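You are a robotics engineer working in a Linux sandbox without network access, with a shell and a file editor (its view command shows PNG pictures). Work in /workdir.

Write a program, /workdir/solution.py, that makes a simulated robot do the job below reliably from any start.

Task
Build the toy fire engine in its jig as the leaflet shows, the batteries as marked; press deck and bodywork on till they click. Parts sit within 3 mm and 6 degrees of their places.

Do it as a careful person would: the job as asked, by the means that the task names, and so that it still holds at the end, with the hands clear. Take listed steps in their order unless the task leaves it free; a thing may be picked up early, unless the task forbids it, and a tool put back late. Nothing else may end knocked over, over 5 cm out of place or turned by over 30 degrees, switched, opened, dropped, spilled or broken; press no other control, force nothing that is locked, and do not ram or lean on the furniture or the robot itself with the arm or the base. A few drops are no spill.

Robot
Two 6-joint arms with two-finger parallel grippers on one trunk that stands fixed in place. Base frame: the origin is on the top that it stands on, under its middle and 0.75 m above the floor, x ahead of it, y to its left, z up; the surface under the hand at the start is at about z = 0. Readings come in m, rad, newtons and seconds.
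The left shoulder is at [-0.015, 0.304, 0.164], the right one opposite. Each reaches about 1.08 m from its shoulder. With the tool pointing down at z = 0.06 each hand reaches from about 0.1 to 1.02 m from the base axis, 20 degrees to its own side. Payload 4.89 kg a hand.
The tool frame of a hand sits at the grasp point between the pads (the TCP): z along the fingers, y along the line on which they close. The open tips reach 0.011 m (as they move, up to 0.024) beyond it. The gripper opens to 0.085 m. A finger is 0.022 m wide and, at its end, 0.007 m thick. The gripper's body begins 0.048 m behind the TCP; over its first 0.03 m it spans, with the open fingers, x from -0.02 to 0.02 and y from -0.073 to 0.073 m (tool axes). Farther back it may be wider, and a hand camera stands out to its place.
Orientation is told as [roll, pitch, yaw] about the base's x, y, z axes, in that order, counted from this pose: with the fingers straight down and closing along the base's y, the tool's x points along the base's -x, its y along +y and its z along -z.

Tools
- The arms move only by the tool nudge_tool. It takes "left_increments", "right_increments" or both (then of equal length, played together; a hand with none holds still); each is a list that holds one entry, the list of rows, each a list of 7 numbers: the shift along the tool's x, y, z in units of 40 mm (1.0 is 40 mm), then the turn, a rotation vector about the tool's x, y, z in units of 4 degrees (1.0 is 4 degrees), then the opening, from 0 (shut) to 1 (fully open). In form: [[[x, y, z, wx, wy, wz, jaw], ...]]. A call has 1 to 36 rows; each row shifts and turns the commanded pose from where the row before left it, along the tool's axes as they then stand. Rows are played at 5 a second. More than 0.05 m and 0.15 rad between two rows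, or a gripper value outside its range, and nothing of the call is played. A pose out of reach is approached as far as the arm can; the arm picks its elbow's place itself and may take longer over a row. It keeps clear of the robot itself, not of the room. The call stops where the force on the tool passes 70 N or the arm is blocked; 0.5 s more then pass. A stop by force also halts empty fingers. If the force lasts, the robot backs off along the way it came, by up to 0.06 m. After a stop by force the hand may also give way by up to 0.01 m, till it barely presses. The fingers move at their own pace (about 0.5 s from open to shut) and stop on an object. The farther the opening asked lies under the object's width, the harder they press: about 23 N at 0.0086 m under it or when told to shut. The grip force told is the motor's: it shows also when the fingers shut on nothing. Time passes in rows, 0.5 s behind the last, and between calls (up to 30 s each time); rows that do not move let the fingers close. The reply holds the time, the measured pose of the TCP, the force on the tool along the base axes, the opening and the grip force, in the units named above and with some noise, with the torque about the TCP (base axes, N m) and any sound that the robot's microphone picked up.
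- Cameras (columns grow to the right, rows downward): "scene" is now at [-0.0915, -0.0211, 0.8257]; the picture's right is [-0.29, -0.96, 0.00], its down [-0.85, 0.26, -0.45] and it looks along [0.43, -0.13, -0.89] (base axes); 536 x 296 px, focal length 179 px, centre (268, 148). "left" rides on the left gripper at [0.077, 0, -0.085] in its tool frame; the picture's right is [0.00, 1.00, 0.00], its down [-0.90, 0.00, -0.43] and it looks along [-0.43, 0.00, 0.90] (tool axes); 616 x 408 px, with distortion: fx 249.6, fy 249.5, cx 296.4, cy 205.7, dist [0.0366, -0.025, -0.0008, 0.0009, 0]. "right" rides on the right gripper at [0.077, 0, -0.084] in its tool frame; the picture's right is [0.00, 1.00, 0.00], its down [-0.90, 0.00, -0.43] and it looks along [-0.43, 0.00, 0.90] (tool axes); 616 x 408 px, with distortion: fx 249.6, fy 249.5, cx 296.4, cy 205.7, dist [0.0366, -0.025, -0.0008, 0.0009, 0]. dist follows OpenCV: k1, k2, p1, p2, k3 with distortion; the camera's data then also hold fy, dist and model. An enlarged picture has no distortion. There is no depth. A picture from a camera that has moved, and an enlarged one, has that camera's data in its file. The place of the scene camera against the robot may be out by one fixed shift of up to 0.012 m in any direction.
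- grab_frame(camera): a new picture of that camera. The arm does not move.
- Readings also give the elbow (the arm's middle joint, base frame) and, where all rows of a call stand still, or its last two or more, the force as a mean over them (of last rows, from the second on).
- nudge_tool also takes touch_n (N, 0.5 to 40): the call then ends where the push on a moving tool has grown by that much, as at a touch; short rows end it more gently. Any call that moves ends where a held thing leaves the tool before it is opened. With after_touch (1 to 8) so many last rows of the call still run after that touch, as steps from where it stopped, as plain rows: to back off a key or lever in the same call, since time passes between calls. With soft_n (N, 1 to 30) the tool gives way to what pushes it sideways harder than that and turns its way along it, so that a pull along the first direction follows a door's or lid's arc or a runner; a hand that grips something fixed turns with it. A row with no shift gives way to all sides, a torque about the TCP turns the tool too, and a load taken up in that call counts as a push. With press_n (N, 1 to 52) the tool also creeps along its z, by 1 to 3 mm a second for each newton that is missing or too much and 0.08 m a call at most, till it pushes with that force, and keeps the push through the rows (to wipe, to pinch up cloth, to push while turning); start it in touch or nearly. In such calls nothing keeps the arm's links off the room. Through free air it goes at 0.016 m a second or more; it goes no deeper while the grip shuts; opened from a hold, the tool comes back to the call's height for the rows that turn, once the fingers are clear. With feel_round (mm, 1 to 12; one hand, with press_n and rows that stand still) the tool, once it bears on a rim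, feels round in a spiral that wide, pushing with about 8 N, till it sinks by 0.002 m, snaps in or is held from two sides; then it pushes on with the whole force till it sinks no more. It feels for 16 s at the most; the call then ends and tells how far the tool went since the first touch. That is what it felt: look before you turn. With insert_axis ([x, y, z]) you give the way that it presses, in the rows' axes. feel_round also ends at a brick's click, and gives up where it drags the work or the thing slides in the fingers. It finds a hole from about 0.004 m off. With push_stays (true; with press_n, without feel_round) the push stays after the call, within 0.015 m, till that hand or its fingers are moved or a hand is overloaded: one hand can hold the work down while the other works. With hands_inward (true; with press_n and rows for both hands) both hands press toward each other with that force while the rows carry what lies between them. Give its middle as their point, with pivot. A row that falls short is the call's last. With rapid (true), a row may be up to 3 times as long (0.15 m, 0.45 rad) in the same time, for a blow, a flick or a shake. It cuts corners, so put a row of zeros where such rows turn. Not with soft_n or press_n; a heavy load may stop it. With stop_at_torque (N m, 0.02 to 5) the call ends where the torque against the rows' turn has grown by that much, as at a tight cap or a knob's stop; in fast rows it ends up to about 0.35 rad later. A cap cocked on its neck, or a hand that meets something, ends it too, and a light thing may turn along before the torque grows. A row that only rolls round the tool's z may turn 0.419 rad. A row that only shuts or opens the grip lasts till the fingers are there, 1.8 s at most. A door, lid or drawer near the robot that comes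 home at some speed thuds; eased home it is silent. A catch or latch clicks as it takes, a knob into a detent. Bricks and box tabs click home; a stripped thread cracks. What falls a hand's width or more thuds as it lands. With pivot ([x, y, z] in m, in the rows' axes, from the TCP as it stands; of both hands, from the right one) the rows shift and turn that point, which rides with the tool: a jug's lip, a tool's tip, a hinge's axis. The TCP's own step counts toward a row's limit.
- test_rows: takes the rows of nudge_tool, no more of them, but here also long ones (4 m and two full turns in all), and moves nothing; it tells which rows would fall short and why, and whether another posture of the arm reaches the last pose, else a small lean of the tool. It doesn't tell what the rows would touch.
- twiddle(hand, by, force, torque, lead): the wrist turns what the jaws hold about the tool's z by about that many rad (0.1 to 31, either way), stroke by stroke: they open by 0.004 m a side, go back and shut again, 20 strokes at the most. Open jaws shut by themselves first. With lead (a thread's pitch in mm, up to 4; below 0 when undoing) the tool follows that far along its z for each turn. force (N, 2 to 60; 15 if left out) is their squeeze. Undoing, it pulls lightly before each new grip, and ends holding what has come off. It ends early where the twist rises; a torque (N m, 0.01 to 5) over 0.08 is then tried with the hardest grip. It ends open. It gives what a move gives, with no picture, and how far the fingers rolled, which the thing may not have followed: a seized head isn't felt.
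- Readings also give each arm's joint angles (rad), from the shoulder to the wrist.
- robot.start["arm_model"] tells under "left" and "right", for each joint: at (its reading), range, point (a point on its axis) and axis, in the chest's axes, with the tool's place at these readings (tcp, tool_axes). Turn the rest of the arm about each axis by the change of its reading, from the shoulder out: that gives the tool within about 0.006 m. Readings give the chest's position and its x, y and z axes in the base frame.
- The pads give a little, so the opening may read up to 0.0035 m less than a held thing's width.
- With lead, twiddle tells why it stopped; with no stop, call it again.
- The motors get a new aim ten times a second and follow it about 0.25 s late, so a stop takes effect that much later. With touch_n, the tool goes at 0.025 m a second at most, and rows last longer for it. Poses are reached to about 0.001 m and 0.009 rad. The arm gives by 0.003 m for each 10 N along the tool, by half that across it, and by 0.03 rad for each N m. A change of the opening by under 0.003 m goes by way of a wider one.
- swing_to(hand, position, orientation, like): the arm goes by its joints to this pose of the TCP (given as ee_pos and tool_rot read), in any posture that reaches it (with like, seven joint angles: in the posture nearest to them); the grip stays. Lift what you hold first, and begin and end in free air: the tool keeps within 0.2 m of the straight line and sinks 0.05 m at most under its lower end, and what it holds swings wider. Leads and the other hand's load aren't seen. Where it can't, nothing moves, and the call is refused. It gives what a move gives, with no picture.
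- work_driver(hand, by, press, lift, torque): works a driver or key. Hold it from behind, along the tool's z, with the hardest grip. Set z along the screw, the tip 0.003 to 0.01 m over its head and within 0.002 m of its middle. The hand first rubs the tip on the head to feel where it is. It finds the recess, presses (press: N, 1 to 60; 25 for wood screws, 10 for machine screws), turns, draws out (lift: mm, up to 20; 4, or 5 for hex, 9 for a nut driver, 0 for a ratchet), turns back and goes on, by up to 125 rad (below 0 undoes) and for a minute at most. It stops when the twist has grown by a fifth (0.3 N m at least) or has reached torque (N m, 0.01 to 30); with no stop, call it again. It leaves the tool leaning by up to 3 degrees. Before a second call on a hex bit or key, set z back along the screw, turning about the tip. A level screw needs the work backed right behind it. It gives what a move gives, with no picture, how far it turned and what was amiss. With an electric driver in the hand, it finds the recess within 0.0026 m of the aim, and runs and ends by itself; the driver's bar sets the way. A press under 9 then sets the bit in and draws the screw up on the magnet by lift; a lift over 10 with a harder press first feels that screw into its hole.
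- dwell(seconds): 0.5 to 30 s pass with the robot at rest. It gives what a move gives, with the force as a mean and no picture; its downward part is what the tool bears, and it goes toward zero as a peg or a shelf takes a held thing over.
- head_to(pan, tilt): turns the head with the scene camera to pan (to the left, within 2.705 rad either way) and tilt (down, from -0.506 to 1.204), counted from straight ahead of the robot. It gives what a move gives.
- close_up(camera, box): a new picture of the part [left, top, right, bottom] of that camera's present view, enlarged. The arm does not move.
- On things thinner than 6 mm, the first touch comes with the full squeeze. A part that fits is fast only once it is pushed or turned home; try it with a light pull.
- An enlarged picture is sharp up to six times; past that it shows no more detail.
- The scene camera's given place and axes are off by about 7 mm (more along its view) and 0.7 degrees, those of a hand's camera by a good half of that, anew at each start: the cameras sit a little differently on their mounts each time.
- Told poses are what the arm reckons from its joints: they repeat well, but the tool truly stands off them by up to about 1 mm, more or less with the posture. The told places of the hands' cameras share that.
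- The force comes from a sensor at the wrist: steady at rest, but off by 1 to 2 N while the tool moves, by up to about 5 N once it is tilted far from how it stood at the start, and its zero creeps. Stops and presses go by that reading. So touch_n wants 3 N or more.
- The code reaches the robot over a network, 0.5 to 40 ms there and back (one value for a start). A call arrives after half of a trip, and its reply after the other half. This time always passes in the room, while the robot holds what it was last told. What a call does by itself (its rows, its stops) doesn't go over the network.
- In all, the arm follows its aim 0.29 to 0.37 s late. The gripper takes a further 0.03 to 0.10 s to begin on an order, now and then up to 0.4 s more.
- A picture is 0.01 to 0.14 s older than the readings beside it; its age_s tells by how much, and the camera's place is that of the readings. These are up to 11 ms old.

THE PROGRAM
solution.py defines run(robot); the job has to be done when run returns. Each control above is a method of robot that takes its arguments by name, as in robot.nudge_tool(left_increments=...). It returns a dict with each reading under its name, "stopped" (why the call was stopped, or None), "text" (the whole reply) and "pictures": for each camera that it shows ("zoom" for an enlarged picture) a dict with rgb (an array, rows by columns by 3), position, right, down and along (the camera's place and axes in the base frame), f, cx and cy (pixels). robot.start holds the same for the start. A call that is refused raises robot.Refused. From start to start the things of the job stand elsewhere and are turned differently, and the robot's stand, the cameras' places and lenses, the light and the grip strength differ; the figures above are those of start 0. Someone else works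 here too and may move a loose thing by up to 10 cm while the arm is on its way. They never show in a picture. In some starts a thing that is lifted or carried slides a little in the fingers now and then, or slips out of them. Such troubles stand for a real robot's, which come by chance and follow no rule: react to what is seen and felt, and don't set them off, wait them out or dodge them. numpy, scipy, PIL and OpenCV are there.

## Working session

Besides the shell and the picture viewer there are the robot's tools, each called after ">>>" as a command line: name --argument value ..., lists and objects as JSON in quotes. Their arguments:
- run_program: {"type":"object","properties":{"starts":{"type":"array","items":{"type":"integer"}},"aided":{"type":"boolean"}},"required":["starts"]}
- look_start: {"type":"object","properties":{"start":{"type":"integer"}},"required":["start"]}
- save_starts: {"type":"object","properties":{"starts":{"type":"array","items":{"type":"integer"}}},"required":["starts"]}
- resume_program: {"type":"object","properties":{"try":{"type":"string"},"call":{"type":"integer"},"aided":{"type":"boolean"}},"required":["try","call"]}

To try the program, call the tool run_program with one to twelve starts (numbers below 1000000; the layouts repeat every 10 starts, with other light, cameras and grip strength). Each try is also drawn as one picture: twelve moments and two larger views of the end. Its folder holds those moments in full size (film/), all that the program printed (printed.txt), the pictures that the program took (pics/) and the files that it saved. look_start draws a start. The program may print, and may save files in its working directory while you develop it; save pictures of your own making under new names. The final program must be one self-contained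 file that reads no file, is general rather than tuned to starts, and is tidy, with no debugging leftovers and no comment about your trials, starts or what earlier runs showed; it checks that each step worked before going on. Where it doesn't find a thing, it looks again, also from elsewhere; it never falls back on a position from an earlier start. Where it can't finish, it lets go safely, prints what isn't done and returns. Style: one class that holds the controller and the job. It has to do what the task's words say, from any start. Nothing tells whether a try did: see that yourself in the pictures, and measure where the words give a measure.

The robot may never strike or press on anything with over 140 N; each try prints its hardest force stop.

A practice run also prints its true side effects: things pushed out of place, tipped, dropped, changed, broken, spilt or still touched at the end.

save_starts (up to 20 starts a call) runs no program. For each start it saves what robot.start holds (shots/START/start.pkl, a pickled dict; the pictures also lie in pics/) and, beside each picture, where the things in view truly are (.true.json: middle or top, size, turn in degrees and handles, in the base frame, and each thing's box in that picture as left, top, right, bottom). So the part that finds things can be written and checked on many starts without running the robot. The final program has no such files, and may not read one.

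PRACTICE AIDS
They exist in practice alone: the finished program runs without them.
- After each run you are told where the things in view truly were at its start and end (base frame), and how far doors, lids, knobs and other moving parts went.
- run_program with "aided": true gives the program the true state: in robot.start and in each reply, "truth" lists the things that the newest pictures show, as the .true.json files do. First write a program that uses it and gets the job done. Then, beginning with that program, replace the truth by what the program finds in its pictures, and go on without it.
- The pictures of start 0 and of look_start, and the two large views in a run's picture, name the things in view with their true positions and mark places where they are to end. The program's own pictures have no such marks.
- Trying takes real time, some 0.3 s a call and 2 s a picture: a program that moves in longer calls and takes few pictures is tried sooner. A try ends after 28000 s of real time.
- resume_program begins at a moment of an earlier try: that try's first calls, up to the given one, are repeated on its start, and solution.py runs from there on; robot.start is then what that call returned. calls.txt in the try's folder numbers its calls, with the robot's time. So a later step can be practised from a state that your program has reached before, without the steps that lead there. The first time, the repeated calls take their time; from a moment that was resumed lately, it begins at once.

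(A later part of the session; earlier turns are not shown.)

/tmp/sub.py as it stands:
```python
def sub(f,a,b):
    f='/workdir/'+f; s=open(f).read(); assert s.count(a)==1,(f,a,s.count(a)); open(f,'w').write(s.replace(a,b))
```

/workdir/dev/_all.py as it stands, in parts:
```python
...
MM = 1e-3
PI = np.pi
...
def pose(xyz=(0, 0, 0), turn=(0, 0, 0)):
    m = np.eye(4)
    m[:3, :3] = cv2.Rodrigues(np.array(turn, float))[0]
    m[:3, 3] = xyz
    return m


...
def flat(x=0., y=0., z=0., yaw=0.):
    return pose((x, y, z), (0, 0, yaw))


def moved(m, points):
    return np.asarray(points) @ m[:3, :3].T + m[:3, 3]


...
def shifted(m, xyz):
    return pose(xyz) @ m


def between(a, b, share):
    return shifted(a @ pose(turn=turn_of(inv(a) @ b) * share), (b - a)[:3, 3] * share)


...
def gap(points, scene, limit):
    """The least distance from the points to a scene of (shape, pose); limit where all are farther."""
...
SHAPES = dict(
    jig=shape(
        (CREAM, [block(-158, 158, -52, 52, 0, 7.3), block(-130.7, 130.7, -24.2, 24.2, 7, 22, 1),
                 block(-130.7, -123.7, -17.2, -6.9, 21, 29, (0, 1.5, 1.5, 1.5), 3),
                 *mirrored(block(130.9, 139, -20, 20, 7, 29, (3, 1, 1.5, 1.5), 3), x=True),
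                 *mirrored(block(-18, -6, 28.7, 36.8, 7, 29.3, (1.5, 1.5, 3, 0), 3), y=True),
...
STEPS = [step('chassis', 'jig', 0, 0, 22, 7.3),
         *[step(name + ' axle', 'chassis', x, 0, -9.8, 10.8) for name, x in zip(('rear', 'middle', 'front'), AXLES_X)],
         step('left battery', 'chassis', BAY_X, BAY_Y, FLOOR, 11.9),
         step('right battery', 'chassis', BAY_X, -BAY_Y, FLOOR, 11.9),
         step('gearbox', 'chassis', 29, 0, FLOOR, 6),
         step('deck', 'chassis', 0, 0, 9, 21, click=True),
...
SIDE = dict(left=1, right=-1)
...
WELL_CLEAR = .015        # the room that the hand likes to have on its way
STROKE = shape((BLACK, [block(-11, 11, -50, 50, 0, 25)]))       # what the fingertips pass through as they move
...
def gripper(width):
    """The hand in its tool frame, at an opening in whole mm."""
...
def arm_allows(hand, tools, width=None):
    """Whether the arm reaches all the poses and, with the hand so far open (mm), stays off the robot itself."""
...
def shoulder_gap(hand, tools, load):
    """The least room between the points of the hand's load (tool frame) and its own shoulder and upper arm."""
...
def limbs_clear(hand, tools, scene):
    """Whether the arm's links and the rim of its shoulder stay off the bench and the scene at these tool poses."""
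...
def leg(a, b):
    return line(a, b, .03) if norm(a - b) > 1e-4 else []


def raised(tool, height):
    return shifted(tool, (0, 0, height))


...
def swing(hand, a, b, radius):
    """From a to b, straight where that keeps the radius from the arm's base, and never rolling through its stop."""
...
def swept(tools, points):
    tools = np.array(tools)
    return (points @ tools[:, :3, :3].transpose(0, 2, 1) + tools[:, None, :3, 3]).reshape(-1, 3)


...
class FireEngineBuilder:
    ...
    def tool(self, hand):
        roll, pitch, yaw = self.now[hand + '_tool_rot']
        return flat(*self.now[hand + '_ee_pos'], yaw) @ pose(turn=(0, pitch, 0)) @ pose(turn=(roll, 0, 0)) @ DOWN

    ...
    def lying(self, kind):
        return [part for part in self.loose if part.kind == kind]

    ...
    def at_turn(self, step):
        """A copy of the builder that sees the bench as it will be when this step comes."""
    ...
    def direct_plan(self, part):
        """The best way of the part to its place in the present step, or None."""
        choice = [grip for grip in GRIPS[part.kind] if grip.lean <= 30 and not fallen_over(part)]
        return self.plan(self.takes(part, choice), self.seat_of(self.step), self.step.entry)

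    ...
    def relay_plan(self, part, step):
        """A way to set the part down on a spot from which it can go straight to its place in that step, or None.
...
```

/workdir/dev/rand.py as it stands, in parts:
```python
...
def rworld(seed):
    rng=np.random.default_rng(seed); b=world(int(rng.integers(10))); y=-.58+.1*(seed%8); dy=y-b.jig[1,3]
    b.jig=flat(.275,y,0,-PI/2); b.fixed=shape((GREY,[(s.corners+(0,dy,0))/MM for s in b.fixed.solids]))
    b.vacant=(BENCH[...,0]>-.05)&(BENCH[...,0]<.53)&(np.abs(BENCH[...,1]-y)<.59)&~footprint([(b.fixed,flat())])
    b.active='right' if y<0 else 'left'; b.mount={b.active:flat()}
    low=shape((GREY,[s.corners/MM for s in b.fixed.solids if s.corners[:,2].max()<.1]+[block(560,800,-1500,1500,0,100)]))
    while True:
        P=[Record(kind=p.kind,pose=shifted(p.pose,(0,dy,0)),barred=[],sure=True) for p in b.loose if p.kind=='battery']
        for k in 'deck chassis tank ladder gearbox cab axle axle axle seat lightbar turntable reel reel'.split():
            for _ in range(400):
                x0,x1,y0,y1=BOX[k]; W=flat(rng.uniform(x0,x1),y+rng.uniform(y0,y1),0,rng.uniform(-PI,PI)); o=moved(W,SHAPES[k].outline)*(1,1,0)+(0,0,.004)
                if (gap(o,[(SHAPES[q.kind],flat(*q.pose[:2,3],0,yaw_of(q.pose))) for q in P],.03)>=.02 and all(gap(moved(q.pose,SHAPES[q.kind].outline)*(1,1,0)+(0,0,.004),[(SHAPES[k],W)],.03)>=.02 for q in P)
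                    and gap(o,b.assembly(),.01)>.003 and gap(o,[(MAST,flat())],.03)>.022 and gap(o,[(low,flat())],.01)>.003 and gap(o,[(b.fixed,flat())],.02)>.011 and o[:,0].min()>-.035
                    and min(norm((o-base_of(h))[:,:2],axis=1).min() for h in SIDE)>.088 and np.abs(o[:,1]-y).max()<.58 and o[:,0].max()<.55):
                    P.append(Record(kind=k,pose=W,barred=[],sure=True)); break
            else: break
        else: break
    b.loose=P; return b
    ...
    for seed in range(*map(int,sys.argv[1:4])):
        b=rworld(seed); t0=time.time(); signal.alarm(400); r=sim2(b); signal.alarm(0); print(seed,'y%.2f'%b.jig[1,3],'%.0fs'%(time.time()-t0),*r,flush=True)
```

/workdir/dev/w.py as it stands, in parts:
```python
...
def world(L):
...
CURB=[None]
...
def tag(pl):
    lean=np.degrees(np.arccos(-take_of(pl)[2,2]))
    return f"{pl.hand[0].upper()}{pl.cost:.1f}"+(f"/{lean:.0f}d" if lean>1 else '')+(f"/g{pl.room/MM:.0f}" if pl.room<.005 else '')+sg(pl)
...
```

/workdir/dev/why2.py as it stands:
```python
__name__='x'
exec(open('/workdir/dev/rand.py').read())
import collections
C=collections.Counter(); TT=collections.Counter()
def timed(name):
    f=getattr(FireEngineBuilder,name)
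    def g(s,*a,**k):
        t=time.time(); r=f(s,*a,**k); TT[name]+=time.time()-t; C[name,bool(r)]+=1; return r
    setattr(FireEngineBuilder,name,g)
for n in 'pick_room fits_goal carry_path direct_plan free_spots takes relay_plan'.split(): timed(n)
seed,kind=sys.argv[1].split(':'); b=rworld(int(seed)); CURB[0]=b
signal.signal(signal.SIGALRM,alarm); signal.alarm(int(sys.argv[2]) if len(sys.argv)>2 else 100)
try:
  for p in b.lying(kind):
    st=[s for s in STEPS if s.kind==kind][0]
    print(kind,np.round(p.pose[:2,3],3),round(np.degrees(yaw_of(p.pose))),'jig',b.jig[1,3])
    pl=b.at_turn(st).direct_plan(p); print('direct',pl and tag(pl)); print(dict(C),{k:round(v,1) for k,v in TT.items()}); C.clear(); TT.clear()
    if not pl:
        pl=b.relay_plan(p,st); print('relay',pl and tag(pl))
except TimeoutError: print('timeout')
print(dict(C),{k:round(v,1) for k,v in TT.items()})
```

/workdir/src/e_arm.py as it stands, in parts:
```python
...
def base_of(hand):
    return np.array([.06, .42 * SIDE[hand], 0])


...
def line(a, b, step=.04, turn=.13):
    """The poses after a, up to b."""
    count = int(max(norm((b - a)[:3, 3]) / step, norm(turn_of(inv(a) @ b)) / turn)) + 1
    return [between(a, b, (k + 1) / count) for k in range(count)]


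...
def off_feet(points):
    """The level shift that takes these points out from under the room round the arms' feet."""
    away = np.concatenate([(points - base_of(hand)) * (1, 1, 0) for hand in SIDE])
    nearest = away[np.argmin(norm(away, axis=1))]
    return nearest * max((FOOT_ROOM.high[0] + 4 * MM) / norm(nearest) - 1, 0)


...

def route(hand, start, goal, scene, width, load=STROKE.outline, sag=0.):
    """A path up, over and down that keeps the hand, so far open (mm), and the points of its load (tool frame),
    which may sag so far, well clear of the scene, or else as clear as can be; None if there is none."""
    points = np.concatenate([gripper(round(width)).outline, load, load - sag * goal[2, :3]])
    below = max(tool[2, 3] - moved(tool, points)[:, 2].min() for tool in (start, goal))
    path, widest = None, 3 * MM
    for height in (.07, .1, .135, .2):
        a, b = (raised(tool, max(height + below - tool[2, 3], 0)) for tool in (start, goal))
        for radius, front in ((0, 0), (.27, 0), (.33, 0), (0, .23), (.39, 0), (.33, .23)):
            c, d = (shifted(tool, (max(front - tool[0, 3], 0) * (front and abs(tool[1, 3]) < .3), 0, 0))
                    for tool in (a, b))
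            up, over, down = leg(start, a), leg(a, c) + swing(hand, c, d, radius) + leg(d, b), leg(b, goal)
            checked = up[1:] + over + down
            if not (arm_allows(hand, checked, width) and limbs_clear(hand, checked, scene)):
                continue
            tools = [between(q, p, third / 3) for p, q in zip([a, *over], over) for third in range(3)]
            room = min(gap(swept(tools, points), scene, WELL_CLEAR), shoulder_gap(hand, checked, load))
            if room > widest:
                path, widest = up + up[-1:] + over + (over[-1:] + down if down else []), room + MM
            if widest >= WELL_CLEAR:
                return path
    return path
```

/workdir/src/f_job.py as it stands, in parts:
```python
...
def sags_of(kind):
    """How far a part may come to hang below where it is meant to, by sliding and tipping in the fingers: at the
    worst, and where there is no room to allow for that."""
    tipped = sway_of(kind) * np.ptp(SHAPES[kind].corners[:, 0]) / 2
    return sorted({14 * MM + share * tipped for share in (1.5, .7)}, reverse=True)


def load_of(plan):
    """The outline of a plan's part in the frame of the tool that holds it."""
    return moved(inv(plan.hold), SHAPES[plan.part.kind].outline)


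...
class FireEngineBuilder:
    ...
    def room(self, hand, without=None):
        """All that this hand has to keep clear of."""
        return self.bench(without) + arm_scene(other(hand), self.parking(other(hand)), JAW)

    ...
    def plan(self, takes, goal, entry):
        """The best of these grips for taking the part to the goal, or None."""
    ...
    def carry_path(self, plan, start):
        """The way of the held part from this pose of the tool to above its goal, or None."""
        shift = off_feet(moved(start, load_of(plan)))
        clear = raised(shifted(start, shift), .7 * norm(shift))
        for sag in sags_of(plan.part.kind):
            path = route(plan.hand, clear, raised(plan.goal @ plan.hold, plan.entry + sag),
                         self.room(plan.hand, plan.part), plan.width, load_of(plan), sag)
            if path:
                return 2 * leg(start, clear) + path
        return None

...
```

```bash
cd /workdir; export OMP_NUM_THREADS=1 OPENBLAS_NUM_THREADS=1; 
for k in ladder lightbar turntable cab tank seat reel deck gearbox axle; do python dev/why2.py 4:$k 40; done; cat /tmp/r0.txt
```

```text
ladder [ 0.193 -0.593] 104 jig -0.17999999999999994
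direct R0.9
{('takes', True): 1, ('pick_room', True): 1, ('fits_goal', True): 1, ('carry_path', True): 2, ('direct_plan', True): 1} {'takes': 0.0, 'pick_room': 0.0, 'fits_goal': 0.0, 'carry_path': 0.2, 'direct_plan': 0.2}
{} {}
lightbar [ 0.182 -0.212] 119 jig -0.17999999999999994
direct R2.0/10d/g2
{('takes', True): 1, ('pick_room', True): 4, ('fits_goal', True): 1, ('carry_path', True): 2, ('pick_room', False): 1, ('direct_plan', True): 1} {'takes': 0.0, 'pick_room': 0.1, 'fits_goal': 0.0, 'carry_path': 0.1, 'direct_plan': 0.2}
{} {}
turntable [ 0.429 -0.597] 153 jig -0.17999999999999994
direct R0.2
{('takes', True): 1, ('pick_room', True): 1, ('fits_goal', True): 1, ('carry_path', True): 2, ('direct_plan', True): 1} {'takes': 0.0, 'pick_room': 0.0, 'fits_goal': 0.0, 'carry_path': 0.2, 'direct_plan': 0.3}
{} {}
cab [ 0.36 -0.47] 0 jig -0.17999999999999994
direct R0.6
{('takes', True): 1, ('pick_room', True): 1, ('fits_goal', True): 1, ('carry_path', True): 2, ('direct_plan', True): 1} {'takes': 0.0, 'pick_room': 0.0, 'fits_goal': 0.0, 'carry_path': 0.1, 'direct_plan': 0.2}
{} {}
tank [ 0.427 -0.363] -47 jig -0.17999999999999994
direct R0.5
{('takes', True): 1, ('pick_room', True): 1, ('fits_goal', True): 1, ('carry_path', True): 2, ('direct_plan', True): 1} {'takes': 0.0, 'pick_room': 0.0, 'fits_goal': 0.0, 'carry_path': 0.1, 'direct_plan': 0.2}
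{} {}
seat [ 0.107 -0.001] -149 jig -0.17999999999999994
direct R1.9/10d
{('takes', True): 1, ('pick_room', False): 9, ('pick_room', True): 1, ('fits_goal', True): 1, ('carry_path', True): 2, ('direct_plan', True): 1} {'takes': 0.0, 'pick_room': 0.1, 'fits_goal': 0.0, 'carry_path': 0.2, 'direct_plan': 0.3}
{} {}
reel [ 0.495 -0.113] 103 jig -0.17999999999999994
direct R0.1
{('takes', True): 1, ('pick_room', True): 1, ('fits_goal', True): 1, ('carry_path', True): 2, ('direct_plan', True): 1} {'takes': 0.0, 'pick_room': 0.0, 'fits_goal': 0.0, 'carry_path': 0.1, 'direct_plan': 0.2}
reel [ 0.377 -0.536] 64 jig -0.17999999999999994
direct R0.2
{('takes', True): 1, ('pick_room', True): 1, ('fits_goal', True): 1, ('carry_path', True): 2, ('direct_plan', True): 1} {'takes': 0.0, 'pick_room': 0.0, 'fits_goal': 0.0, 'carry_path': 0.2, 'direct_plan': 0.2}
{} {}
deck [ 0.256 -0.506] 109 jig -0.17999999999999994
direct None
{('takes', True): 1, ('pick_room', False): 24, ('pick_room', True): 3, ('fits_goal', True): 3, ('carry_path', False): 3, ('direct_plan', False): 1} {'takes': 0.0, 'pick_room': 0.1, 'fits_goal': 0.0, 'carry_path': 4.6, 'direct_plan': 4.7}
timeout
{('takes', True): 6, ('pick_room', False): 111, ('pick_room', True): 131, ('free_spots', True): 1, ('fits_goal', True): 86, ('carry_path', True): 6, ('direct_plan', True): 5, ('carry_path', False): 79, ('fits_goal', False): 3} {'takes': 0.1, 'pick_room': 1.2, 'free_spots': 0.0, 'fits_goal': 0.4, 'carry_path': 33.1, 'direct_plan': 2.3}
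gearbox [ 0.106 -0.106] -154 jig -0.17999999999999994
direct R0.4
{('takes', True): 1, ('pick_room', True): 1, ('fits_goal', True): 1, ('carry_path', True): 2, ('direct_plan', True): 1} {'takes': 0.0, 'pick_room': 0.0, 'fits_goal': 0.0, 'carry_path': 0.0, 'direct_plan': 0.1}
{} {}
axle [0.321 0.314] 32 jig -0.17999999999999994
direct R0.3
{('takes', True): 1, ('pick_room', True): 1, ('fits_goal', True): 1, ('carry_path', True): 2, ('direct_plan', True): 1} {'takes': 0.0, 'pick_room': 0.0, 'fits_goal': 0.0, 'carry_path': 0.0, 'direct_plan': 0.1}
axle [0.462 0.333] 120 jig -0.17999999999999994
direct R0.3
{('takes', True): 1, ('pick_room', True): 1, ('fits_goal', True): 1, ('carry_path', True): 2, ('direct_plan', True): 1} {'takes': 0.0, 'pick_room': 0.0, 'fits_goal': 0.0, 'carry_path': 0.0, 'direct_plan': 0.1}
axle [0.206 0.145] 97 jig -0.17999999999999994
direct R0.2
{('takes', True): 1, ('pick_room', True): 1, ('fits_goal', True): 1, ('carry_path', True): 2, ('direct_plan', True): 1} {'takes': 0.0, 'pick_room': 0.0, 'fits_goal': 0.0, 'carry_path': 0.0, 'direct_plan': 0.1}
{} {}
0 y-0.58 8s True [gea>R7.2/30d/g5] | cha:R1.0 axl:R0.2 axl:R0.2 axl:R0.2 bat:R0.8 bat:R1.7/10d gea:R0.1 dec:R0.3 ree:R0.3 ree:R1.0/10d sea:R0.4 tan:R0.7 cab:R0.1 tur:R1.3/10d lig:R0.3 lad:R0.1
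2 y-0.38 13s True [ree>R4.2/20d] | cha:R3.2/10d axl:R0.3 axl:R0.3 axl:R0.2 bat:R0.7 bat:R1.1 gea:R2.5/10d dec:R2.1/10d/s18 ree:R0.0 ree:R0.0 sea:R1.4/10d tan:R0.4 cab:R1.6/10d tur:R1.1 lig:R2.7/10d/g3 lad:R0.3
```

```bash
cd /workdir; export OMP_NUM_THREADS=1 OPENBLAS_NUM_THREADS=1; 
cat > dev/why3.py <<'EOF'
__name__='x'
exec(open('/workdir/dev/rand.py').read())
def droute(hand, start, goal, scene, width, load=STROKE.outline, sag=0.):
    points = np.concatenate([gripper(round(width)).outline, load, load - sag * goal[2, :3]])
    below = max(tool[2, 3] - moved(tool, points)[:, 2].min() for tool in (start, goal)); out=[]
    for height in (.07, .1, .135, .2):
        a, b = (raised(tool, max(height + below - tool[2, 3], 0)) for tool in (start, goal))
        for radius, front in ((0, 0), (.27, 0), (.33, 0), (0, .23), (.39, 0), (.33, .23)):
            c, d = (shifted(tool, (max(front - tool[0, 3], 0) * (front and abs(tool[1, 3]) < .3), 0, 0)) for tool in (a, b))
            up, over, down = leg(start, a), leg(a, c) + swing(hand, c, d, radius) + leg(d, b), leg(b, goal)
            checked = up[1:] + over + down
            if not arm_allows(hand, checked, width): out.append('A%d'%[arm_allows(hand,[t],width) for t in checked].index(False)); continue
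            if not limbs_clear(hand, checked, scene): out.append('L'); continue
            tools = [between(q, p, third / 3) for p, q in zip([a, *over], over) for third in range(3)]
            sg=[shoulder_gap(hand,[t],load) for t in checked]
            out.append('g%.0f/s%.0f@%d/%d'%(gap(swept(tools, points), scene, WELL_CLEAR)/MM, min(sg)/MM,np.argmin(sg),len(up)))
    print('  ',' '.join(out))
    return None
seed,kind=sys.argv[1].split(':'); b=rworld(int(seed)); CURB[0]=b
_route=route; N=[0]
def route(*a,**k):
    r=_route(*a,**k)
    if r is None and N[0]<int(sys.argv[2]): N[0]+=1; print(np.round(a[1][:3,3],3),'tilt',round(np.degrees(np.arccos(-a[1][2,2])))); droute(*a,**k)
    if N[0]>=int(sys.argv[2]): sys.exit()
    return r
for p in b.lying(kind):
    st=[s for s in STEPS if s.kind==kind][0]
    pl=b.at_turn(st).direct_plan(p) or b.relay_plan(p,st); print(pl and tag(pl))
EOF
python dev/why3.py 4:deck 8; python dev/why2.py 3:ladder 60; cat /tmp/r0.txt
```

```text
[ 0.256 -0.506  0.025] tilt 20
   g0/s-29@6/5 g12/s-27@3/5 g6/s-27@3/5 g0/s-29@6/5 g0/s-27@3/5 g6/s-27@3/5 g0/s-40@7/6 g15/s-39@4/6 g12/s-39@4/6 g0/s-40@7/6 g0/s-39@4/6 g12/s-39@4/6 g0/s-39@4/7 g15/s-39@4/7 g15/s-39@4/7 g0/s-39@4/7 g0/s-39@4/7 g15/s-39@4/7 g0/s-37@4/9 g15/s-37@4/9 g15/s-37@4/9 g0/s-37@4/9 g0/s-37@4/9 g15/s-37@4/9
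[ 0.256 -0.506  0.025] tilt 20
   g0/s-15@5/4 g12/s-14@2/4 g6/s-14@2/4 g0/s-15@5/4 g0/s-14@2/4 g6/s-14@2/4 g0/s-32@6/5 g15/s-32@3/5 g12/s-32@3/5 g0/s-32@6/5 g0/s-32@3/5 g12/s-32@3/5 g0/s-40@7/6 g15/s-38@4/6 g15/s-38@4/6 g0/s-40@7/6 g0/s-38@4/6 g15/s-38@4/6 g0/s-38@3/8 g15/s-38@3/8 g15/s-38@3/8 g0/s-38@3/8 g0/s-38@3/8 g15/s-38@3/8
[ 0.257 -0.509  0.026] tilt 30
   g0/s-29@3/5 g12/s-29@3/5 g8/s-29@3/5 g0/s-29@3/5 g0/s-29@3/5 g8/s-29@3/5 g0/s-41@4/6 g15/s-41@4/6 g13/s-41@4/6 g0/s-41@4/6 g0/s-41@4/6 g13/s-41@4/6 g0/s-41@4/7 g15/s-41@4/7 g15/s-41@4/7 g0/s-41@4/7 g0/s-41@4/7 g15/s-41@4/7 g0/s-39@4/9 g15/s-39@4/9 g15/s-39@4/9 g0/s-39@4/9 g0/s-39@4/9 g15/s-39@4/9
[ 0.257 -0.509  0.026] tilt 30
   g0/s-16@2/4 g12/s-16@2/4 g8/s-16@2/4 g0/s-16@2/4 g0/s-16@2/4 g8/s-16@2/4 g0/s-33@3/5 g15/s-33@3/5 g13/s-33@3/5 g0/s-33@3/5 g0/s-33@3/5 g13/s-33@3/5 g0/s-40@5/6 g15/s-40@4/6 g15/s-40@4/6 g0/s-40@5/6 g0/s-40@4/6 g15/s-40@4/6 g0/s-40@3/8 g15/s-40@3/8 g15/s-40@3/8 g0/s-40@3/8 g0/s-40@3/8 g15/s-40@3/8
[ 0.25  -0.487  0.026] tilt 30
   g0/s-28@3/5 g12/s-28@3/5 g0/s-28@3/5 g0/s-28@3/5 g0/s-28@3/5 g0/s-28@3/5 g0/s-40@4/6 g15/s-40@4/6 g0/s-40@4/6 g0/s-40@4/6 g0/s-40@4/6 g0/s-40@4/6 g0/s-39@4/7 g15/s-39@4/7 g1/s-39@4/7 g0/s-39@4/7 g0/s-39@4/7 g1/s-39@4/7 g5/s-38@4/9 g15/s-38@4/9 g14/s-38@4/9 g5/s-38@4/9 g0/s-38@4/9 g14/s-38@4/9
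[ 0.25  -0.487  0.026] tilt 30
   g0/s-15@2/4 g12/s-15@2/4 g0/s-15@2/4 g0/s-15@2/4 g0/s-15@2/4 g0/s-15@2/4 g0/s-32@3/5 g15/s-32@3/5 g0/s-32@3/5 g0/s-32@3/5 g0/s-32@3/5 g0/s-32@3/5 g0/s-39@4/6 g15/s-39@4/6 g1/s-39@4/6 g0/s-39@4/6 g0/s-39@4/6 g1/s-39@4/6 g5/s-39@3/8 g15/s-39@3/8 g14/s-39@3/8 g5/s-39@3/8 g0/s-39@3/8 g14/s-39@3/8
[ 0.256 -0.506  0.025] tilt 20
   g15/s-27@3/5 g15/s-27@3/5 g12/s-27@3/5 g15/s-27@3/5 g12/s-27@3/5 g12/s-27@3/5 g15/s-39@4/6 g15/s-39@4/6 g15/s-39@4/6 g15/s-39@4/6 g15/s-39@4/6 g15/s-39@4/6 g15/s-39@4/7 g15/s-39@4/7 g15/s-39@4/7 g15/s-39@4/7 g15/s-39@4/7 g15/s-39@4/7 g15/s-37@4/9 g15/s-37@4/9 g15/s-37@4/9 g15/s-37@4/9 g15/s-37@4/9 g15/s-37@4/9
[ 0.256 -0.506  0.025] tilt 20
   g15/s-14@2/4 g15/s-14@2/4 g12/s-14@2/4 g15/s-14@2/4 g12/s-14@2/4 g12/s-14@2/4 g15/s-32@3/5 g15/s-32@3/5 g15/s-32@3/5 g15/s-32@3/5 g15/s-32@3/5 g15/s-32@3/5 g15/s-38@4/6 g15/s-38@4/6 g15/s-38@4/6 g15/s-38@4/6 g15/s-38@4/6 g15/s-38@4/6 g15/s-38@3/8 g15/s-38@3/8 g15/s-38@3/8 g15/s-38@3/8 g15/s-38@3/8 g15/s-38@3/8
ladder [ 0.183 -0.434] -73 jig -0.2799999999999999
direct None
{('takes', True): 1, ('pick_room', False): 36, ('direct_plan', False): 1} {'takes': 0.0, 'pick_room': 0.1, 'direct_plan': 0.2}
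timeout
{('takes', True): 26, ('pick_room', False): 788, ('pick_room', True): 160, ('free_spots', True): 1, ('fits_goal', True): 178, ('carry_path', True): 15, ('direct_plan', True): 15, ('carry_path', False): 163, ('direct_plan', False): 9, ('fits_goal', False): 30} {'takes': 0.4, 'pick_room': 3.7, 'free_spots': 0.0, 'fits_goal': 0.9, 'carry_path': 54.0, 'direct_plan': 29.7}
0 y-0.58 8s True [gea>R7.2/30d/g5] | cha:R1.0 axl:R0.2 axl:R0.2 axl:R0.2 bat:R0.8 bat:R1.7/10d gea:R0.1 dec:R0.3 ree:R0.3 ree:R1.0/10d sea:R0.4 tan:R0.7 cab:R0.1 tur:R1.3/10d lig:R0.3 lad:R0.1
2 y-0.38 13s True [ree>R4.2/20d] | cha:R3.2/10d axl:R0.3 axl:R0.3 axl:R0.2 bat:R0.7 bat:R1.1 gea:R2.5/10d dec:R2.1/10d/s18 ree:R0.0 ree:R0.0 sea:R1.4/10d tan:R0.4 cab:R1.6/10d tur:R1.1 lig:R2.7/10d/g3 lad:R0.3
```

```bash
cd /workdir; export OMP_NUM_THREADS=1 OPENBLAS_NUM_THREADS=1; python dev/why3.py 3:ladder 14 | cut -c1-260; cat /tmp/r0.txt
```

```text
[ 0.221 -0.515  0.035] tilt 40
   g15/s-19@2/4 g10/s-19@2/4 g11/s-19@2/4 g15/s-19@2/4 g11/s-19@2/4 g11/s-19@2/4 g15/s-49@3/5 g10/s-49@3/5 g11/s-49@3/5 g15/s-49@3/5 g11/s-49@3/5 g11/s-49@3/5 g15/s-61@4/6 g15/s-61@4/6 g15/s-61@4/6 g15/s-61@4/6 g15/s-61@4/6 g15/s-61@4/6 g15/s-62@3/8 g15/s-62@3
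[ 0.221 -0.515  0.035] tilt 40
   g15/s-5@1/3 g10/s-5@1/3 g11/s-5@1/3 g15/s-5@1/3 g11/s-5@1/3 g11/s-5@1/3 g15/s-35@2/4 g10/s-35@2/4 g11/s-35@2/4 g15/s-35@2/4 g11/s-35@2/4 g11/s-35@2/4 g15/s-59@4/6 g15/s-59@4/6 g15/s-59@4/6 g15/s-59@4/6 g15/s-59@4/6 g15/s-59@4/6 g15/s-61@4/8 g15/s-61@4/8 g15
[ 0.219 -0.509  0.039] tilt 40
   g15/s-19@2/4 g11/s-19@2/4 g11/s-19@2/4 g15/s-19@2/4 g11/s-19@2/4 g11/s-19@2/4 g15/s-49@3/5 g11/s-49@3/5 g11/s-49@3/5 g15/s-49@3/5 g11/s-49@3/5 g11/s-49@3/5 g15/s-61@4/6 g15/s-61@4/6 g15/s-61@4/6 g15/s-61@4/6 g15/s-61@4/6 g15/s-61@4/6 g15/s-61@3/8 g15/s-61@3
[ 0.219 -0.509  0.039] tilt 40
   g15/s-5@1/3 g11/s-5@1/3 g11/s-5@1/3 g15/s-5@1/3 g11/s-5@1/3 g11/s-5@1/3 g15/s-35@2/4 g11/s-35@2/4 g11/s-35@2/4 g15/s-35@2/4 g11/s-35@2/4 g11/s-35@2/4 g15/s-59@4/6 g15/s-59@4/6 g15/s-59@4/6 g15/s-59@4/6 g15/s-59@4/6 g15/s-59@4/6 g15/s-61@4/8 g15/s-61@4/8 g15
[ 0.208 -0.473  0.037] tilt 50
   A1 A1 A1 A1 A1 A1 A1 A1 A1 A1 A1 A1 A1 A1 A1 A1 A1 A1 A1 A1 A1 A1 A1 A1
[ 0.208 -0.473  0.037] tilt 50
   A1 A1 A1 A1 A1 A1 A1 A1 A1 A1 A1 A1 A1 A1 A1 A1 A1 A1 A1 A1 A1 A1 A1 A1
[ 0.22  -0.512  0.037] tilt 50
   g15/s-19@2/4 g11/s-19@2/4 g11/s-19@2/4 g15/s-19@2/4 g11/s-19@2/4 g11/s-19@2/4 g15/s-49@3/5 g11/s-49@3/5 g11/s-49@3/5 g15/s-49@3/5 g11/s-49@3/5 g11/s-49@3/5 g15/s-62@4/6 g15/s-62@4/6 g15/s-62@4/6 g15/s-62@4/6 g15/s-62@4/6 g15/s-62@4/6 g15/s-62@3/8 g15/s-62@3
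[ 0.22  -0.512  0.037] tilt 50
   g15/s-5@1/3 g11/s-5@1/3 g11/s-5@1/3 g15/s-5@1/3 g11/s-5@1/3 g11/s-5@1/3 g15/s-35@2/4 g11/s-35@2/4 g11/s-35@2/4 g15/s-35@2/4 g11/s-35@2/4 g11/s-35@2/4 g15/s-60@4/6 g15/s-60@4/6 g15/s-60@4/6 g15/s-60@4/6 g15/s-60@4/6 g15/s-60@4/6 g15/s-61@4/8 g15/s-61@4/8 g15
[ 0.221 -0.515  0.035] tilt 40
   g15/s-19@2/4 g10/s-19@2/4 g11/s-19@2/4 g15/s-19@2/4 g11/s-19@2/4 g11/s-19@2/4 g15/s-49@3/5 g10/s-49@3/5 g11/s-49@3/5 g15/s-49@3/5 g11/s-49@3/5 g11/s-49@3/5 g15/s-61@4/6 g15/s-61@4/6 g15/s-61@4/6 g15/s-61@4/6 g15/s-61@4/6 g15/s-61@4/6 g15/s-62@3/8 g15/s-62@3
[ 0.221 -0.515  0.035] tilt 40
   g15/s-5@1/3 g10/s-5@1/3 g11/s-5@1/3 g15/s-5@1/3 g11/s-5@1/3 g11/s-5@1/3 g15/s-35@2/4 g10/s-35@2/4 g11/s-35@2/4 g15/s-35@2/4 g11/s-35@2/4 g11/s-35@2/4 g15/s-59@4/6 g15/s-59@4/6 g15/s-59@4/6 g15/s-59@4/6 g15/s-59@4/6 g15/s-59@4/6 g15/s-61@4/8 g15/s-61@4/8 g15
[ 0.219 -0.509  0.039] tilt 40
   g15/s-19@2/4 g11/s-19@2/4 g11/s-19@2/4 g15/s-19@2/4 g11/s-19@2/4 g11/s-19@2/4 g15/s-49@3/5 g11/s-49@3/5 g11/s-49@3/5 g15/s-49@3/5 g11/s-49@3/5 g11/s-49@3/5 g15/s-61@4/6 g15/s-61@4/6 g15/s-61@4/6 g15/s-61@4/6 g15/s-61@4/6 g15/s-61@4/6 g15/s-61@3/8 g15/s-61@3
[ 0.219 -0.509  0.039] tilt 40
   g15/s-5@1/3 g11/s-5@1/3 g11/s-5@1/3 g15/s-5@1/3 g11/s-5@1/3 g11/s-5@1/3 g15/s-35@2/4 g11/s-35@2/4 g11/s-35@2/4 g15/s-35@2/4 g11/s-35@2/4 g11/s-35@2/4 g15/s-59@4/6 g15/s-59@4/6 g15/s-59@4/6 g15/s-59@4/6 g15/s-59@4/6 g15/s-59@4/6 g15/s-61@4/8 g15/s-61@4/8 g15
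[ 0.208 -0.473  0.037] tilt 50
   A1 A1 A1 A1 A1 A1 A1 A1 A1 A1 A1 A1 A1 A1 A1 A1 A1 A1 A1 A1 A1 A1 A1 A1
[ 0.208 -0.473  0.037] tilt 50
   A1 A1 A1 A1 A1 A1 A1 A1 A1 A1 A1 A1 A1 A1 A1 A1 A1 A1 A1 A1 A1 A1 A1 A1
0 y-0.58 8s True [gea>R7.2/30d/g5] | cha:R1.0 axl:R0.2 axl:R0.2 axl:R0.2 bat:R0.8 bat:R1.7/10d gea:R0.1 dec:R0.3 ree:R0.3 ree:R1.0/10d sea:R0.4 tan:R0.7 cab:R0.1 tur:R1.3/10d lig:R0.3 lad:R0.1
2 y-0.38 13s True [ree>R4.2/20d] | cha:R3.2/10d axl:R0.3 axl:R0.3 axl:R0.2 bat:R0.7 bat:R1.1 gea:R2.5/10d dec:R2.1/10d/s18 ree:R0.0 ree:R0.0 sea:R1.4/10d tan:R0.4 cab:R1.6/10d tur:R1.1 lig:R2.7/10d/g3 lad:R0.3
```

```bash
cd /workdir; export OMP_NUM_THREADS=1 OPENBLAS_NUM_THREADS=1; pkill -f dev/rand.py; cp -r src src_bak7
PYTHONPATH=/tmp python - <<'EOF'
from sub import sub
sub('src/e_arm.py','''def route(hand, start, goal''','''def way_out(hand, start, scene, width, load):
    """The path, from the start on, that draws a load from under the arms' feet and then, at need and where there
    is room, low over the bench from under the shoulder."""
    shift = off_feet(moved(start, load))
    clear = raised(shifted(start, shift), .7 * norm(shift))
    points = np.concatenate([gripper(round(width)).outline, load])
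    outward = np.arctan2(*(start[:3, 3] - base_of(hand))[1::-1])
    for far, lift, turn in [(0, 0, 0), *itertools.product((.03, .06, .09, .12), (.04, .02), (0, .6, -.6, 1.2, -1.2))]:
        low = raised(clear, lift)
        out = shifted(low, far * flat(yaw=outward + turn)[:3, 0])
        up = leg(out, raised(out, .1))
        if not far and shoulder_gap(hand, up, load) > 6 * MM:
            break
        level = [low, *line(low, out, .008)]
        if (far and shoulder_gap(hand, level + up, load) > 6 * MM and arm_allows(hand, level + up, width)
                and gap(swept(level, points), scene, 3 * MM) >= 3 * MM):
            return [start, *leg(start, clear), *leg(clear, low), low, *leg(low, out), out]
    return [start, *leg(start, clear), *leg(start, clear)[-1:]]


def route(hand, start, goal''')
sub('src/e_arm.py','''        a, b = (raised(tool, max(height + below - tool[2, 3], 0)) for tool in (start, goal))
        for radius''','''        a, b = (raised(tool, max(height + below - tool[2, 3], 0)) for tool in (start, goal))
        up, down = leg(start, a), leg(b, goal)
        if not arm_allows(hand, [*up[1:], b, *down], width) or shoulder_gap(hand, [*up[1:], b, *down], load) < widest:
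            continue
        for radius''')
sub('src/e_arm.py','''            up, over, down = leg(start, a), leg(a, c) + swing(hand, c, d, radius) + leg(d, b), leg(b, goal)
''','''            over = leg(a, c) + swing(hand, c, d, radius) + leg(d, b)
''')
sub('src/f_job.py','''        shift = off_feet(moved(start, load_of(plan)))
        clear = raised(shifted(start, shift), .7 * norm(shift))
        for sag in sags_of(plan.part.kind):
            path = route(plan.hand, clear, raised(plan.goal @ plan.hold, plan.entry + sag),
                         self.room(plan.hand, plan.part), plan.width, load_of(plan), sag)
            if path:
                return 2 * leg(start, clear) + path
''','''        among = self.room(plan.hand, plan.part), plan.width, load_of(plan)
        out = way_out(plan.hand, start, *among)
        for sag in sags_of(plan.part.kind):
            path = route(plan.hand, out[-1], raised(plan.goal @ plan.hold, plan.entry + sag), *among, sag)
            if path:
                return out[1:] + path
''')
EOF
awk 'length>120' src/*.py; cat dev/env.py; python dev/why2.py 4:deck 100 & python dev/why2.py 3:ladder 100; wait
```

```text
import sys,pickle,glob,time; sys.path.insert(0,'/workdir/dev')
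from sheet import sheet
_src=''.join(open(_f).read() for _f in sorted(glob.glob('/workdir/src/*.py'))); open('/workdir/dev/_all.py','w').write(_src); exec(compile(_src,'/workdir/dev/_all.py','exec'))
NAMES={'chassis':'chassis','wheel axle':'axle','drive gearbox':'gearbox','penlight battery':'battery','bench seat':'seat','hose reel':'reel','deck':'deck','cab':'cab','light bar':'lightbar','tank body':'tank','turntable':'turntable','ladder':'ladder'}
def true_pose(t):
    k=NAMES[t['name']]; m=flat(t['centre'][0],t['centre'][1],{'battery':.005}.get(k,0),np.radians(t['yaw']))
    return k,(m@flat(-.003) if k=='deck' else m)
def draw(p,S,W,gamma=.7,scale=1,others=(),im=None,col=(255,0,255)):
    if im is None: im=(255*(p.rgb/255.)**gamma).astype(np.uint8); im=cv2.resize(im,None,fx=scale,fy=scale,interpolation=cv2.INTER_CUBIC)
    e=visible_edges(p,S,W,others,3/scale)
    for a in np.round((project(p,moved(W,e.points))+.5)*scale-.5).astype(int): im[a[1],a[0]]=col
    return im
deck [ 0.256 -0.506] 109 jig -0.17999999999999994
direct R2.2/20d/s15
{('takes', True): 1, ('pick_room', False): 1, ('pick_room', True): 1, ('fits_goal', True): 1, ('carry_path', True): 2, ('direct_plan', True): 1} {'takes': 0.0, 'pick_room': 0.0, 'fits_goal': 0.0, 'carry_path': 0.5, 'direct_plan': 0.3}
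{} {}
ladder [ 0.183 -0.434] -73 jig -0.2799999999999999
direct None
{('takes', True): 1, ('pick_room', False): 36, ('direct_plan', False): 1} {'takes': 0.0, 'pick_room': 0.1, 'direct_plan': 0.2}
relay R6.2/40d
{('takes', True): 2, ('pick_room', False): 158, ('pick_room', True): 10, ('free_spots', True): 1, ('fits_goal', True): 2, ('carry_path', True): 3, ('direct_plan', True): 1, ('relay_plan', True): 1} {'takes': 0.1, 'pick_room': 0.4, 'free_spots': 0.0, 'fits_goal': 0.0, 'carry_path': 0.3, 'direct_plan': 0.1, 'relay_plan': 0.8}
```

```bash
cd /workdir; export OMP_NUM_THREADS=1 OPENBLAS_NUM_THREADS=1; sed -i 's/signal.alarm(400)/signal.alarm(200)/' dev/rand.py; (python dev/rand.py 0 32 2 > /tmp/r0.txt 2>&1 &); timeout 570 python dev/rand.py 1 32 2 > /tmp/r1.txt 2>&1; cat /tmp/r0.txt /tmp/r1.txt | sort -n | awk '{ if ($4=="True") {s=$1" "$2" "$3" "$4; for(i=5;i<=NF;i++) if ($i ~ /^\[/) s=s" "$i; print s} else print }'
```

```text
0 y-0.58 8s True [gea>R7.2/30d/g5]
1 y-0.48 37s True [lad>R0.3] [sea>L3.2] [ree>L2.4/10d/g5] [cha>L0.3] [bat>R0.3]
2 y-0.38 12s True [ree>R4.2/20d]
3 y-0.28 9s True [lad>R6.2/40d] [dec>R3.5/20d]
4 y-0.18 6s True
5 y-0.08 11s True [tan>R4.9/40d]
6 y0.02 13s True [dec>L4.1/10d] [cha>R8.3/10d]
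7 y0.12 7s True
8 y-0.58 9s True
9 y-0.48 29s True [bat>R0.3]
10 y-0.38 10s True [gea>L3.2]
11 y-0.28 16s False [lad>R0.2] | cha:R0.9 axl:R0.2 axl:R0.3 axl:R0.3 bat:R0.5 bat:R0.4 gea:R1.8/10d dec:R2.5/20d ree:L3.8 stuck right reel [([0.15, -0.48], -51)]
12 y-0.18 14s True [ree>R4.9/20d/g3]
13 y-0.08 8s True
14 y0.02 10s True
15 y0.12 8s True
16 y-0.58 13s False | cha:R1.8 axl:R0.2 axl:R0.2 axl:R0.1 bat:R0.7 bat:R1.7/10d gea:R0.6 dec:R0.3 ree:R1.4/10d stuck right reel [([0.11, -0.51], -17)]
17 y-0.48 20s True [bat>R1.0/g4]
18 y-0.38 13s True [cab>R3.0/10d]
19 y-0.28 32s False [lig>R8.9/40d] [tur>R6.7/40d/g5] | cha:R1.0 axl:R0.2 axl:R0.3 axl:R0.3 bat:R0.5 bat:R0.4 gea:L3.7 dec:R2.7 ree:R1.0/10d stuck right reel [([0.13, -0.5], 39)]
20 y-0.18 7s True
21 y-0.08 9s True
22 y0.02 7s True
23 y0.12 8s True
24 y-0.58 11s True [cha>L3.3]
25 y-0.48 33s True [lig>L5.6/10d/g4] [bat>R0.6]
26 y-0.38 11s True [lad>R12.9/50d/g4] [axl>L3.3]
27 y-0.28 8s True [cab>R2.5/10d]
28 y-0.18 6s True
29 y-0.08 14s True [sea>R2.2] [dec>R7.0/20d/s11]
30 y0.02 7s True
31 y0.12 13s True [gea>L7.4/10d/g2]
```

```bash
cd /workdir; export OMP_NUM_THREADS=1 OPENBLAS_NUM_THREADS=1; python - <<'EOF'
import sys; sys.argv=['x']
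__name__='x'
exec(open('/workdir/dev/rand.py').read())
import collections
D=collections.defaultdict(list)
for L in range(10):
    b=world(L)
    for p in b.loose:
        o=moved(p.pose,SHAPES[p.kind].outline)
        D[p.kind].append((round(min(norm((p.pose[:3,3]-base_of(h))[:2]) for h in SIDE)/MM),round(min(norm((o-base_of(h))[:,:2],axis=1).min() for h in SIDE)/MM),L))
for k,v in D.items(): print(k,sorted(v)[:5])
EOF
python dev/why.py 11:reel 16:reel 19:reel | cut -c1-420
```

```text
chassis [(169, 139, 5), (199, 123, 9), (205, 167, 3), (219, 188, 7), (248, 137, 2)]
axle [(171, 126, 3), (201, 154, 9), (201, 155, 2), (225, 178, 1), (261, 218, 8)]
gearbox [(181, 159, 0), (317, 259, 4), (332, 284, 5), (339, 325, 9), (355, 315, 1)]
battery [(370, 345, 7), (390, 365, 7), (404, 379, 2), (407, 381, 5), (408, 383, 2)]
seat [(179, 161, 7), (223, 203, 8), (322, 300, 1), (366, 353, 0), (395, 373, 3)]
reel [(199, 186, 9), (218, 205, 4), (285, 272, 1), (305, 292, 6), (319, 306, 7)]
deck [(171, 110, 0), (181, 108, 3), (223, 88, 8), (251, 114, 7), (274, 182, 6)]
cab [(207, 165, 6), (239, 209, 5), (319, 287, 8), (359, 319, 4), (382, 341, 7)]
lightbar [(139, 121, 1), (276, 258, 5), (316, 294, 9), (321, 299, 8), (342, 324, 3)]
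tank [(204, 128, 4), (313, 275, 1), (342, 267, 5), (350, 297, 0), (361, 320, 6)]
turntable [(321, 302, 8), (350, 331, 6), (352, 333, 1), (395, 376, 2), (398, 379, 0)]
ladder [(138, 113, 6), (157, 98, 8), (425, 398, 0), (430, 415, 4), (451, 415, 5)]
11 reel [ 0.148 -0.481] foot 95 fixed 200 things 40
  takes 1132 [(('l', 'foot'), 2), (('r', 'foot'), 28), (('l', 'limb-mast', 'foot'), 8), (('r', 'allows', 'foot'), 92), (('r', 'things', 'foot'), 26), (('l', 'limb-mast', 'foot', 'idle'), 98), (('l', 'things', 'limb-mast', 'foot'), 4), (('r', 'allows', 'limb-foot', 'foot'), 28), (('r', 'allows', 'things', 'foot'), 6)] good [] 0
11 reel [ 0.156 -0.306] foot 136 fixed 200 things 42
  takes 2544 [(('l',), 94), (('r',), 49), (('l', 'foot'), 79), (('l', 'things'), 10), (('l', 'limb-mast'), 9), (('r', 'allows'), 11), (('r', 'things'), 8), (('r', 'limb-foot'), 2), (('l', 'limb-mast', 'foot'), 46)] good [('l', 26, 20), ('l', 26, 50), ('l', 26, 40), ('l', 26, 40), ('l', 26, 30), ('l', 26, 20)] 143
16 reel [ 0.397 -0.797] foot 492 fixed 129 things 21
  takes 2112 [(('r',), 202), (('r', 'things'), 165), (('r', 'limb-fixed'), 8), (('r', 'limb-things'), 2), (('r', 'limb-fixed', 'fixed'), 31), (('r', 'things', 'limb-fixed'), 2), (('r', 'limb-things', 'things'), 2), (('r', 'things', 'limb-fixed', 'fixed'), 7), (('r', 'allows', 'limb-fixed', 'fixed'), 4)] good [('r', 26, 50), ('r', 26, 30), ('r', 26, 0), ('r', 26, 10), ('r', 26, 40), ('r', 26, 20)] 202
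16 reel [ 0.108 -0.514] foot 92 fixed 200 things 102
  takes 956 [(('r', 'foot'), 34), (('r', 'allows', 'foot'), 82), (('r', 'things', 'foot'), 14), (('l', 'limb-mast', 'foot', 'idle'), 42), (('r', 'allows', 'things', 'foot'), 14), (('r', 'allows', 'limb-foot', 'foot'), 32), (('l', 'limb-mast', 'limb-foot', 'foot', 'idle'), 10), (('l', 'limb-mast', 'foot', 'limb-idle', 'idle'), 12), (('l', 'things', 'limb-mast', 'foot', 'idle'), 2)] good [] 0
19 reel [ 0.495 -0.452] foot 423 fixed 28 things 30
  takes 2424 [(('r',), 72), (('l', 'things'), 12), (('r', 'things'), 69), (('r', 'fixed'), 35), (('r', 'limb-fixed'), 7), (('l', 'things', 'limb-mast'), 12), (('l', 'things', 'fixed'), 2), (('r', 'limb-fixed', 'fixed'), 87), (('r', 'things', 'fixed'), 45)] good [('r', 26, 10), ('r', 26, 30), ('r', 26, 20), ('r', 26, 0), ('r', 26, 10), ('r', 26, 20)] 72
19 reel [ 0.127 -0.499] foot 91 fixed 200 things 23
  takes 1032 [(('r', 'foot'), 16), (('r', 'things', 'foot'), 22), (('r', 'allows', 'foot'), 82), (('l', 'limb-mast', 'foot', 'idle'), 72), (('r', 'allows', 'things', 'foot'), 26), (('r', 'allows', 'limb-foot', 'foot'), 16), (('l', 'limb-mast', 'foot', 'limb-idle', 'idle'), 12), (('l', 'things', 'limb-mast', 'foot', 'idle'), 10), (('l', 'limb-things', 'limb-mast', 'foot', 'idle'), 2)] good [] 0
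```

```bash
cd /workdir; export OMP_NUM_THREADS=1 OPENBLAS_NUM_THREADS=1; python - <<'EOF'
s=open('dev/rand.py').read()
s=s.replace("o=moved(W,SHAPES[k].outline)*(1,1,0)+(0,0,.004)\n","""_=None
                if seed>=1000 and k==TIGHT and not any(q.kind==k for q in P):
                    h='right' if y<-.05 else 'left'; a=rng.uniform(-1.7,1.7); W=flat(*(base_of(h)[:2]+rng.uniform(.13,.145)*np.array([np.cos(a),np.sin(a)])),0,rng.uniform(-PI,PI))
                o=moved(W,SHAPES[k].outline)*(1,1,0)+(0,0,.004)
                if min(norm((W[:3,3]-base_of(h))[:2]) for h in SIDE)<.13: continue
""")
s=s.replace("        for k in 'deck chassis tank ladder gearbox cab axle axle axle seat lightbar turntable reel reel'.split():","        TIGHT='reel seat lightbar turntable axle cab ladder gearbox tank'.split()[seed%9]; order='deck chassis tank ladder gearbox cab axle axle axle seat lightbar turntable reel reel'.split()\n        if seed>=1000: order.remove(TIGHT); order.insert(0,TIGHT)\n        for k in order:")
open('dev/rand.py','w').write(s)
EOF
(python dev/rand.py 1000 1072 2 > /tmp/r0.txt 2>&1 &); timeout 570 python dev/rand.py 1001 1072 2 > /tmp/r1.txt 2>&1; cat /tmp/r0.txt /tmp/r1.txt | sort -n | awk '{ if ($4=="True") {s=$1" "$2" "$3" "$4; for(i=5;i<=NF;i++) if ($i ~ /^\[/) s=s" "$i; print s} else print }'
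```

```text
1000 y-0.58 11s True [sea>R5.5/40d]
1001 y-0.48 25s True [lig>R5.4/30d] [cha>R0.9] [bat>R0.3]
1002 y-0.38 23s True [tur>R5.1/30d]
1003 y-0.28 10s True
1004 y-0.18 8s True
1005 y-0.08 9s True [cab>R4.5/30d]
1006 y0.02 16s True [lad>L7.0/g2] [cab>L4.7/30d] [gea>L7.4/60d/s17]
1007 y0.12 10s True [tan>L6.6/40d]
1008 y-0.58 11s True [cha>R2.9/20d]
1009 y-0.48 35s True [lig>R4.4/30d] [sea>R6.3/50d] [cha>R3.7/20d] [bat>R0.5]
1010 y-0.38 11s True
1011 y-0.28 39s True [tur>R6.2/40d]
1012 y-0.18 14s True [tur>R3.2/20d]
1013 y-0.08 8s True [cab>R5.4/30d/g5]
1014 y0.02 8s True
1015 y0.12 10s True [gea>L6.1/40d]
1016 y-0.58 57s False [cha>L3.6] | cha:R2.6 axl:R0.4 axl:R0.6 axl:R0.2 bat:R0.7 bat:R1.7/10d gea:R0.5 dec:R0.4 ree:R0.4 ree:R1.2/10d sea:R2.5/10d/g5 stuck tank [([0.17, -0.48], 85)]
1017 y-0.48 30s True [ree>R4.6/30d] [bat>R0.3]
1018 y-0.38 14s True [cab>R2.8/20d] [sea>L4.2/10d]
1019 y-0.28 11s True [lig>R5.1/30d]
1020 y-0.18 8s True
1021 y-0.08 11s True [cab>R3.9/20d] [axl>R4.5/30d/g2]
1022 y0.02 13s True [cab>L4.9/40d/s15] [axl>L4.9/40d]
1023 y0.12 8s True
1024 y-0.58 10s True [gea>R7.7/50d] [cha>R3.7/20d]
1025 y-0.48 38s True [lig>R0.3] [tan>R6.8/50d/s10] [bat>R0.5]
1026 y-0.38 16s True [tur>R5.1/30d] [ree>R4.5/30d]
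1027 y-0.28 7s True
1028 y-0.18 8s True [dec>R5.6/10d]
1029 y-0.08 9s True [dec>R5.1/10d]
1030 y0.02 8s True
1031 y0.12 10s True [cab>L4.5/30d]
1032 y-0.58 9s True
1033 y-0.48 37s True [gea>R5.3/30d/s19] [bat>R0.6]
1034 y-0.38 65s True [ree>R4.1/20d] [gea>L5.9/10d] [tan>R5.8/40d/s12]
1035 y-0.28 15s True [ree>R5.5/40d] [axl>L3.1]
1036 y-0.18 9s True [sea>R9.1/40d/g5]
1037 y-0.08 7s True
1038 y0.02 8s True
1039 y0.12 16s True
1040 y-0.58 12s True
1041 y-0.48 49s True [lad>R5.8/20d] [bat>R0.4]
1042 y-0.38 23s True [lig>R2.5/20d] [ree>R5.5/30d] [gea>R5.6/40d]
1043 y-0.28 19s True [tan>R4.2/20d] [axl>L4.1/g3]
1044 y-0.18 13s True
1045 y-0.08 12s True [cab>R3.4/20d]
1046 y0.02 16s True
1047 y0.12 16s True [tur>L6.1/30d] [cha>R7.8/10d]
1048 y-0.58 16s True [axl>R5.0/40d]
1049 y-0.48 35s True [cab>R4.7/40d] [cha>R0.7] [bat>R0.4]
1050 y-0.38 18s False | cha:R3.1/10d axl:R0.3 axl:R0.3 axl:R0.9 bat:R0.6 bat:R1.0 gea:R2.3/10d dec:R2.0/10d/s18 ree:R1.2/10d ree:L4.2/10d sea:R3.5/10d tan:R0.4 cab:R2.5/20d tur:R0.3 lig:R1.0/10d stuck ladder [([0.16, -0.5], -97)]
1051 y-0.28 11s True
1052 y-0.18 22s True [tan>R7.2/50d/s10] [dec>R10.4/40d/s6]
1053 y-0.08 10s True
1054 y0.02 13s True [sea>L6.5/40d]
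1055 y0.12 13s True
1056 y-0.58 9s True
1057 y-0.48 48s True [lad>R0.4] [sea>R5.2/30d/g3] [bat>R0.3]
1058 y-0.38 17s True [cab>R5.3/50d/s15]
1060 y-0.18 22s True [lig>R3.7/10d/g2] [dec>R5.3/30d/s16]
1062 y0.02 9s True
1064 y-0.58 10s True
1066 y-0.38 22s True [cab>R0.3] [sea>R4.2/30d] [axl>L4.0/15d]
```

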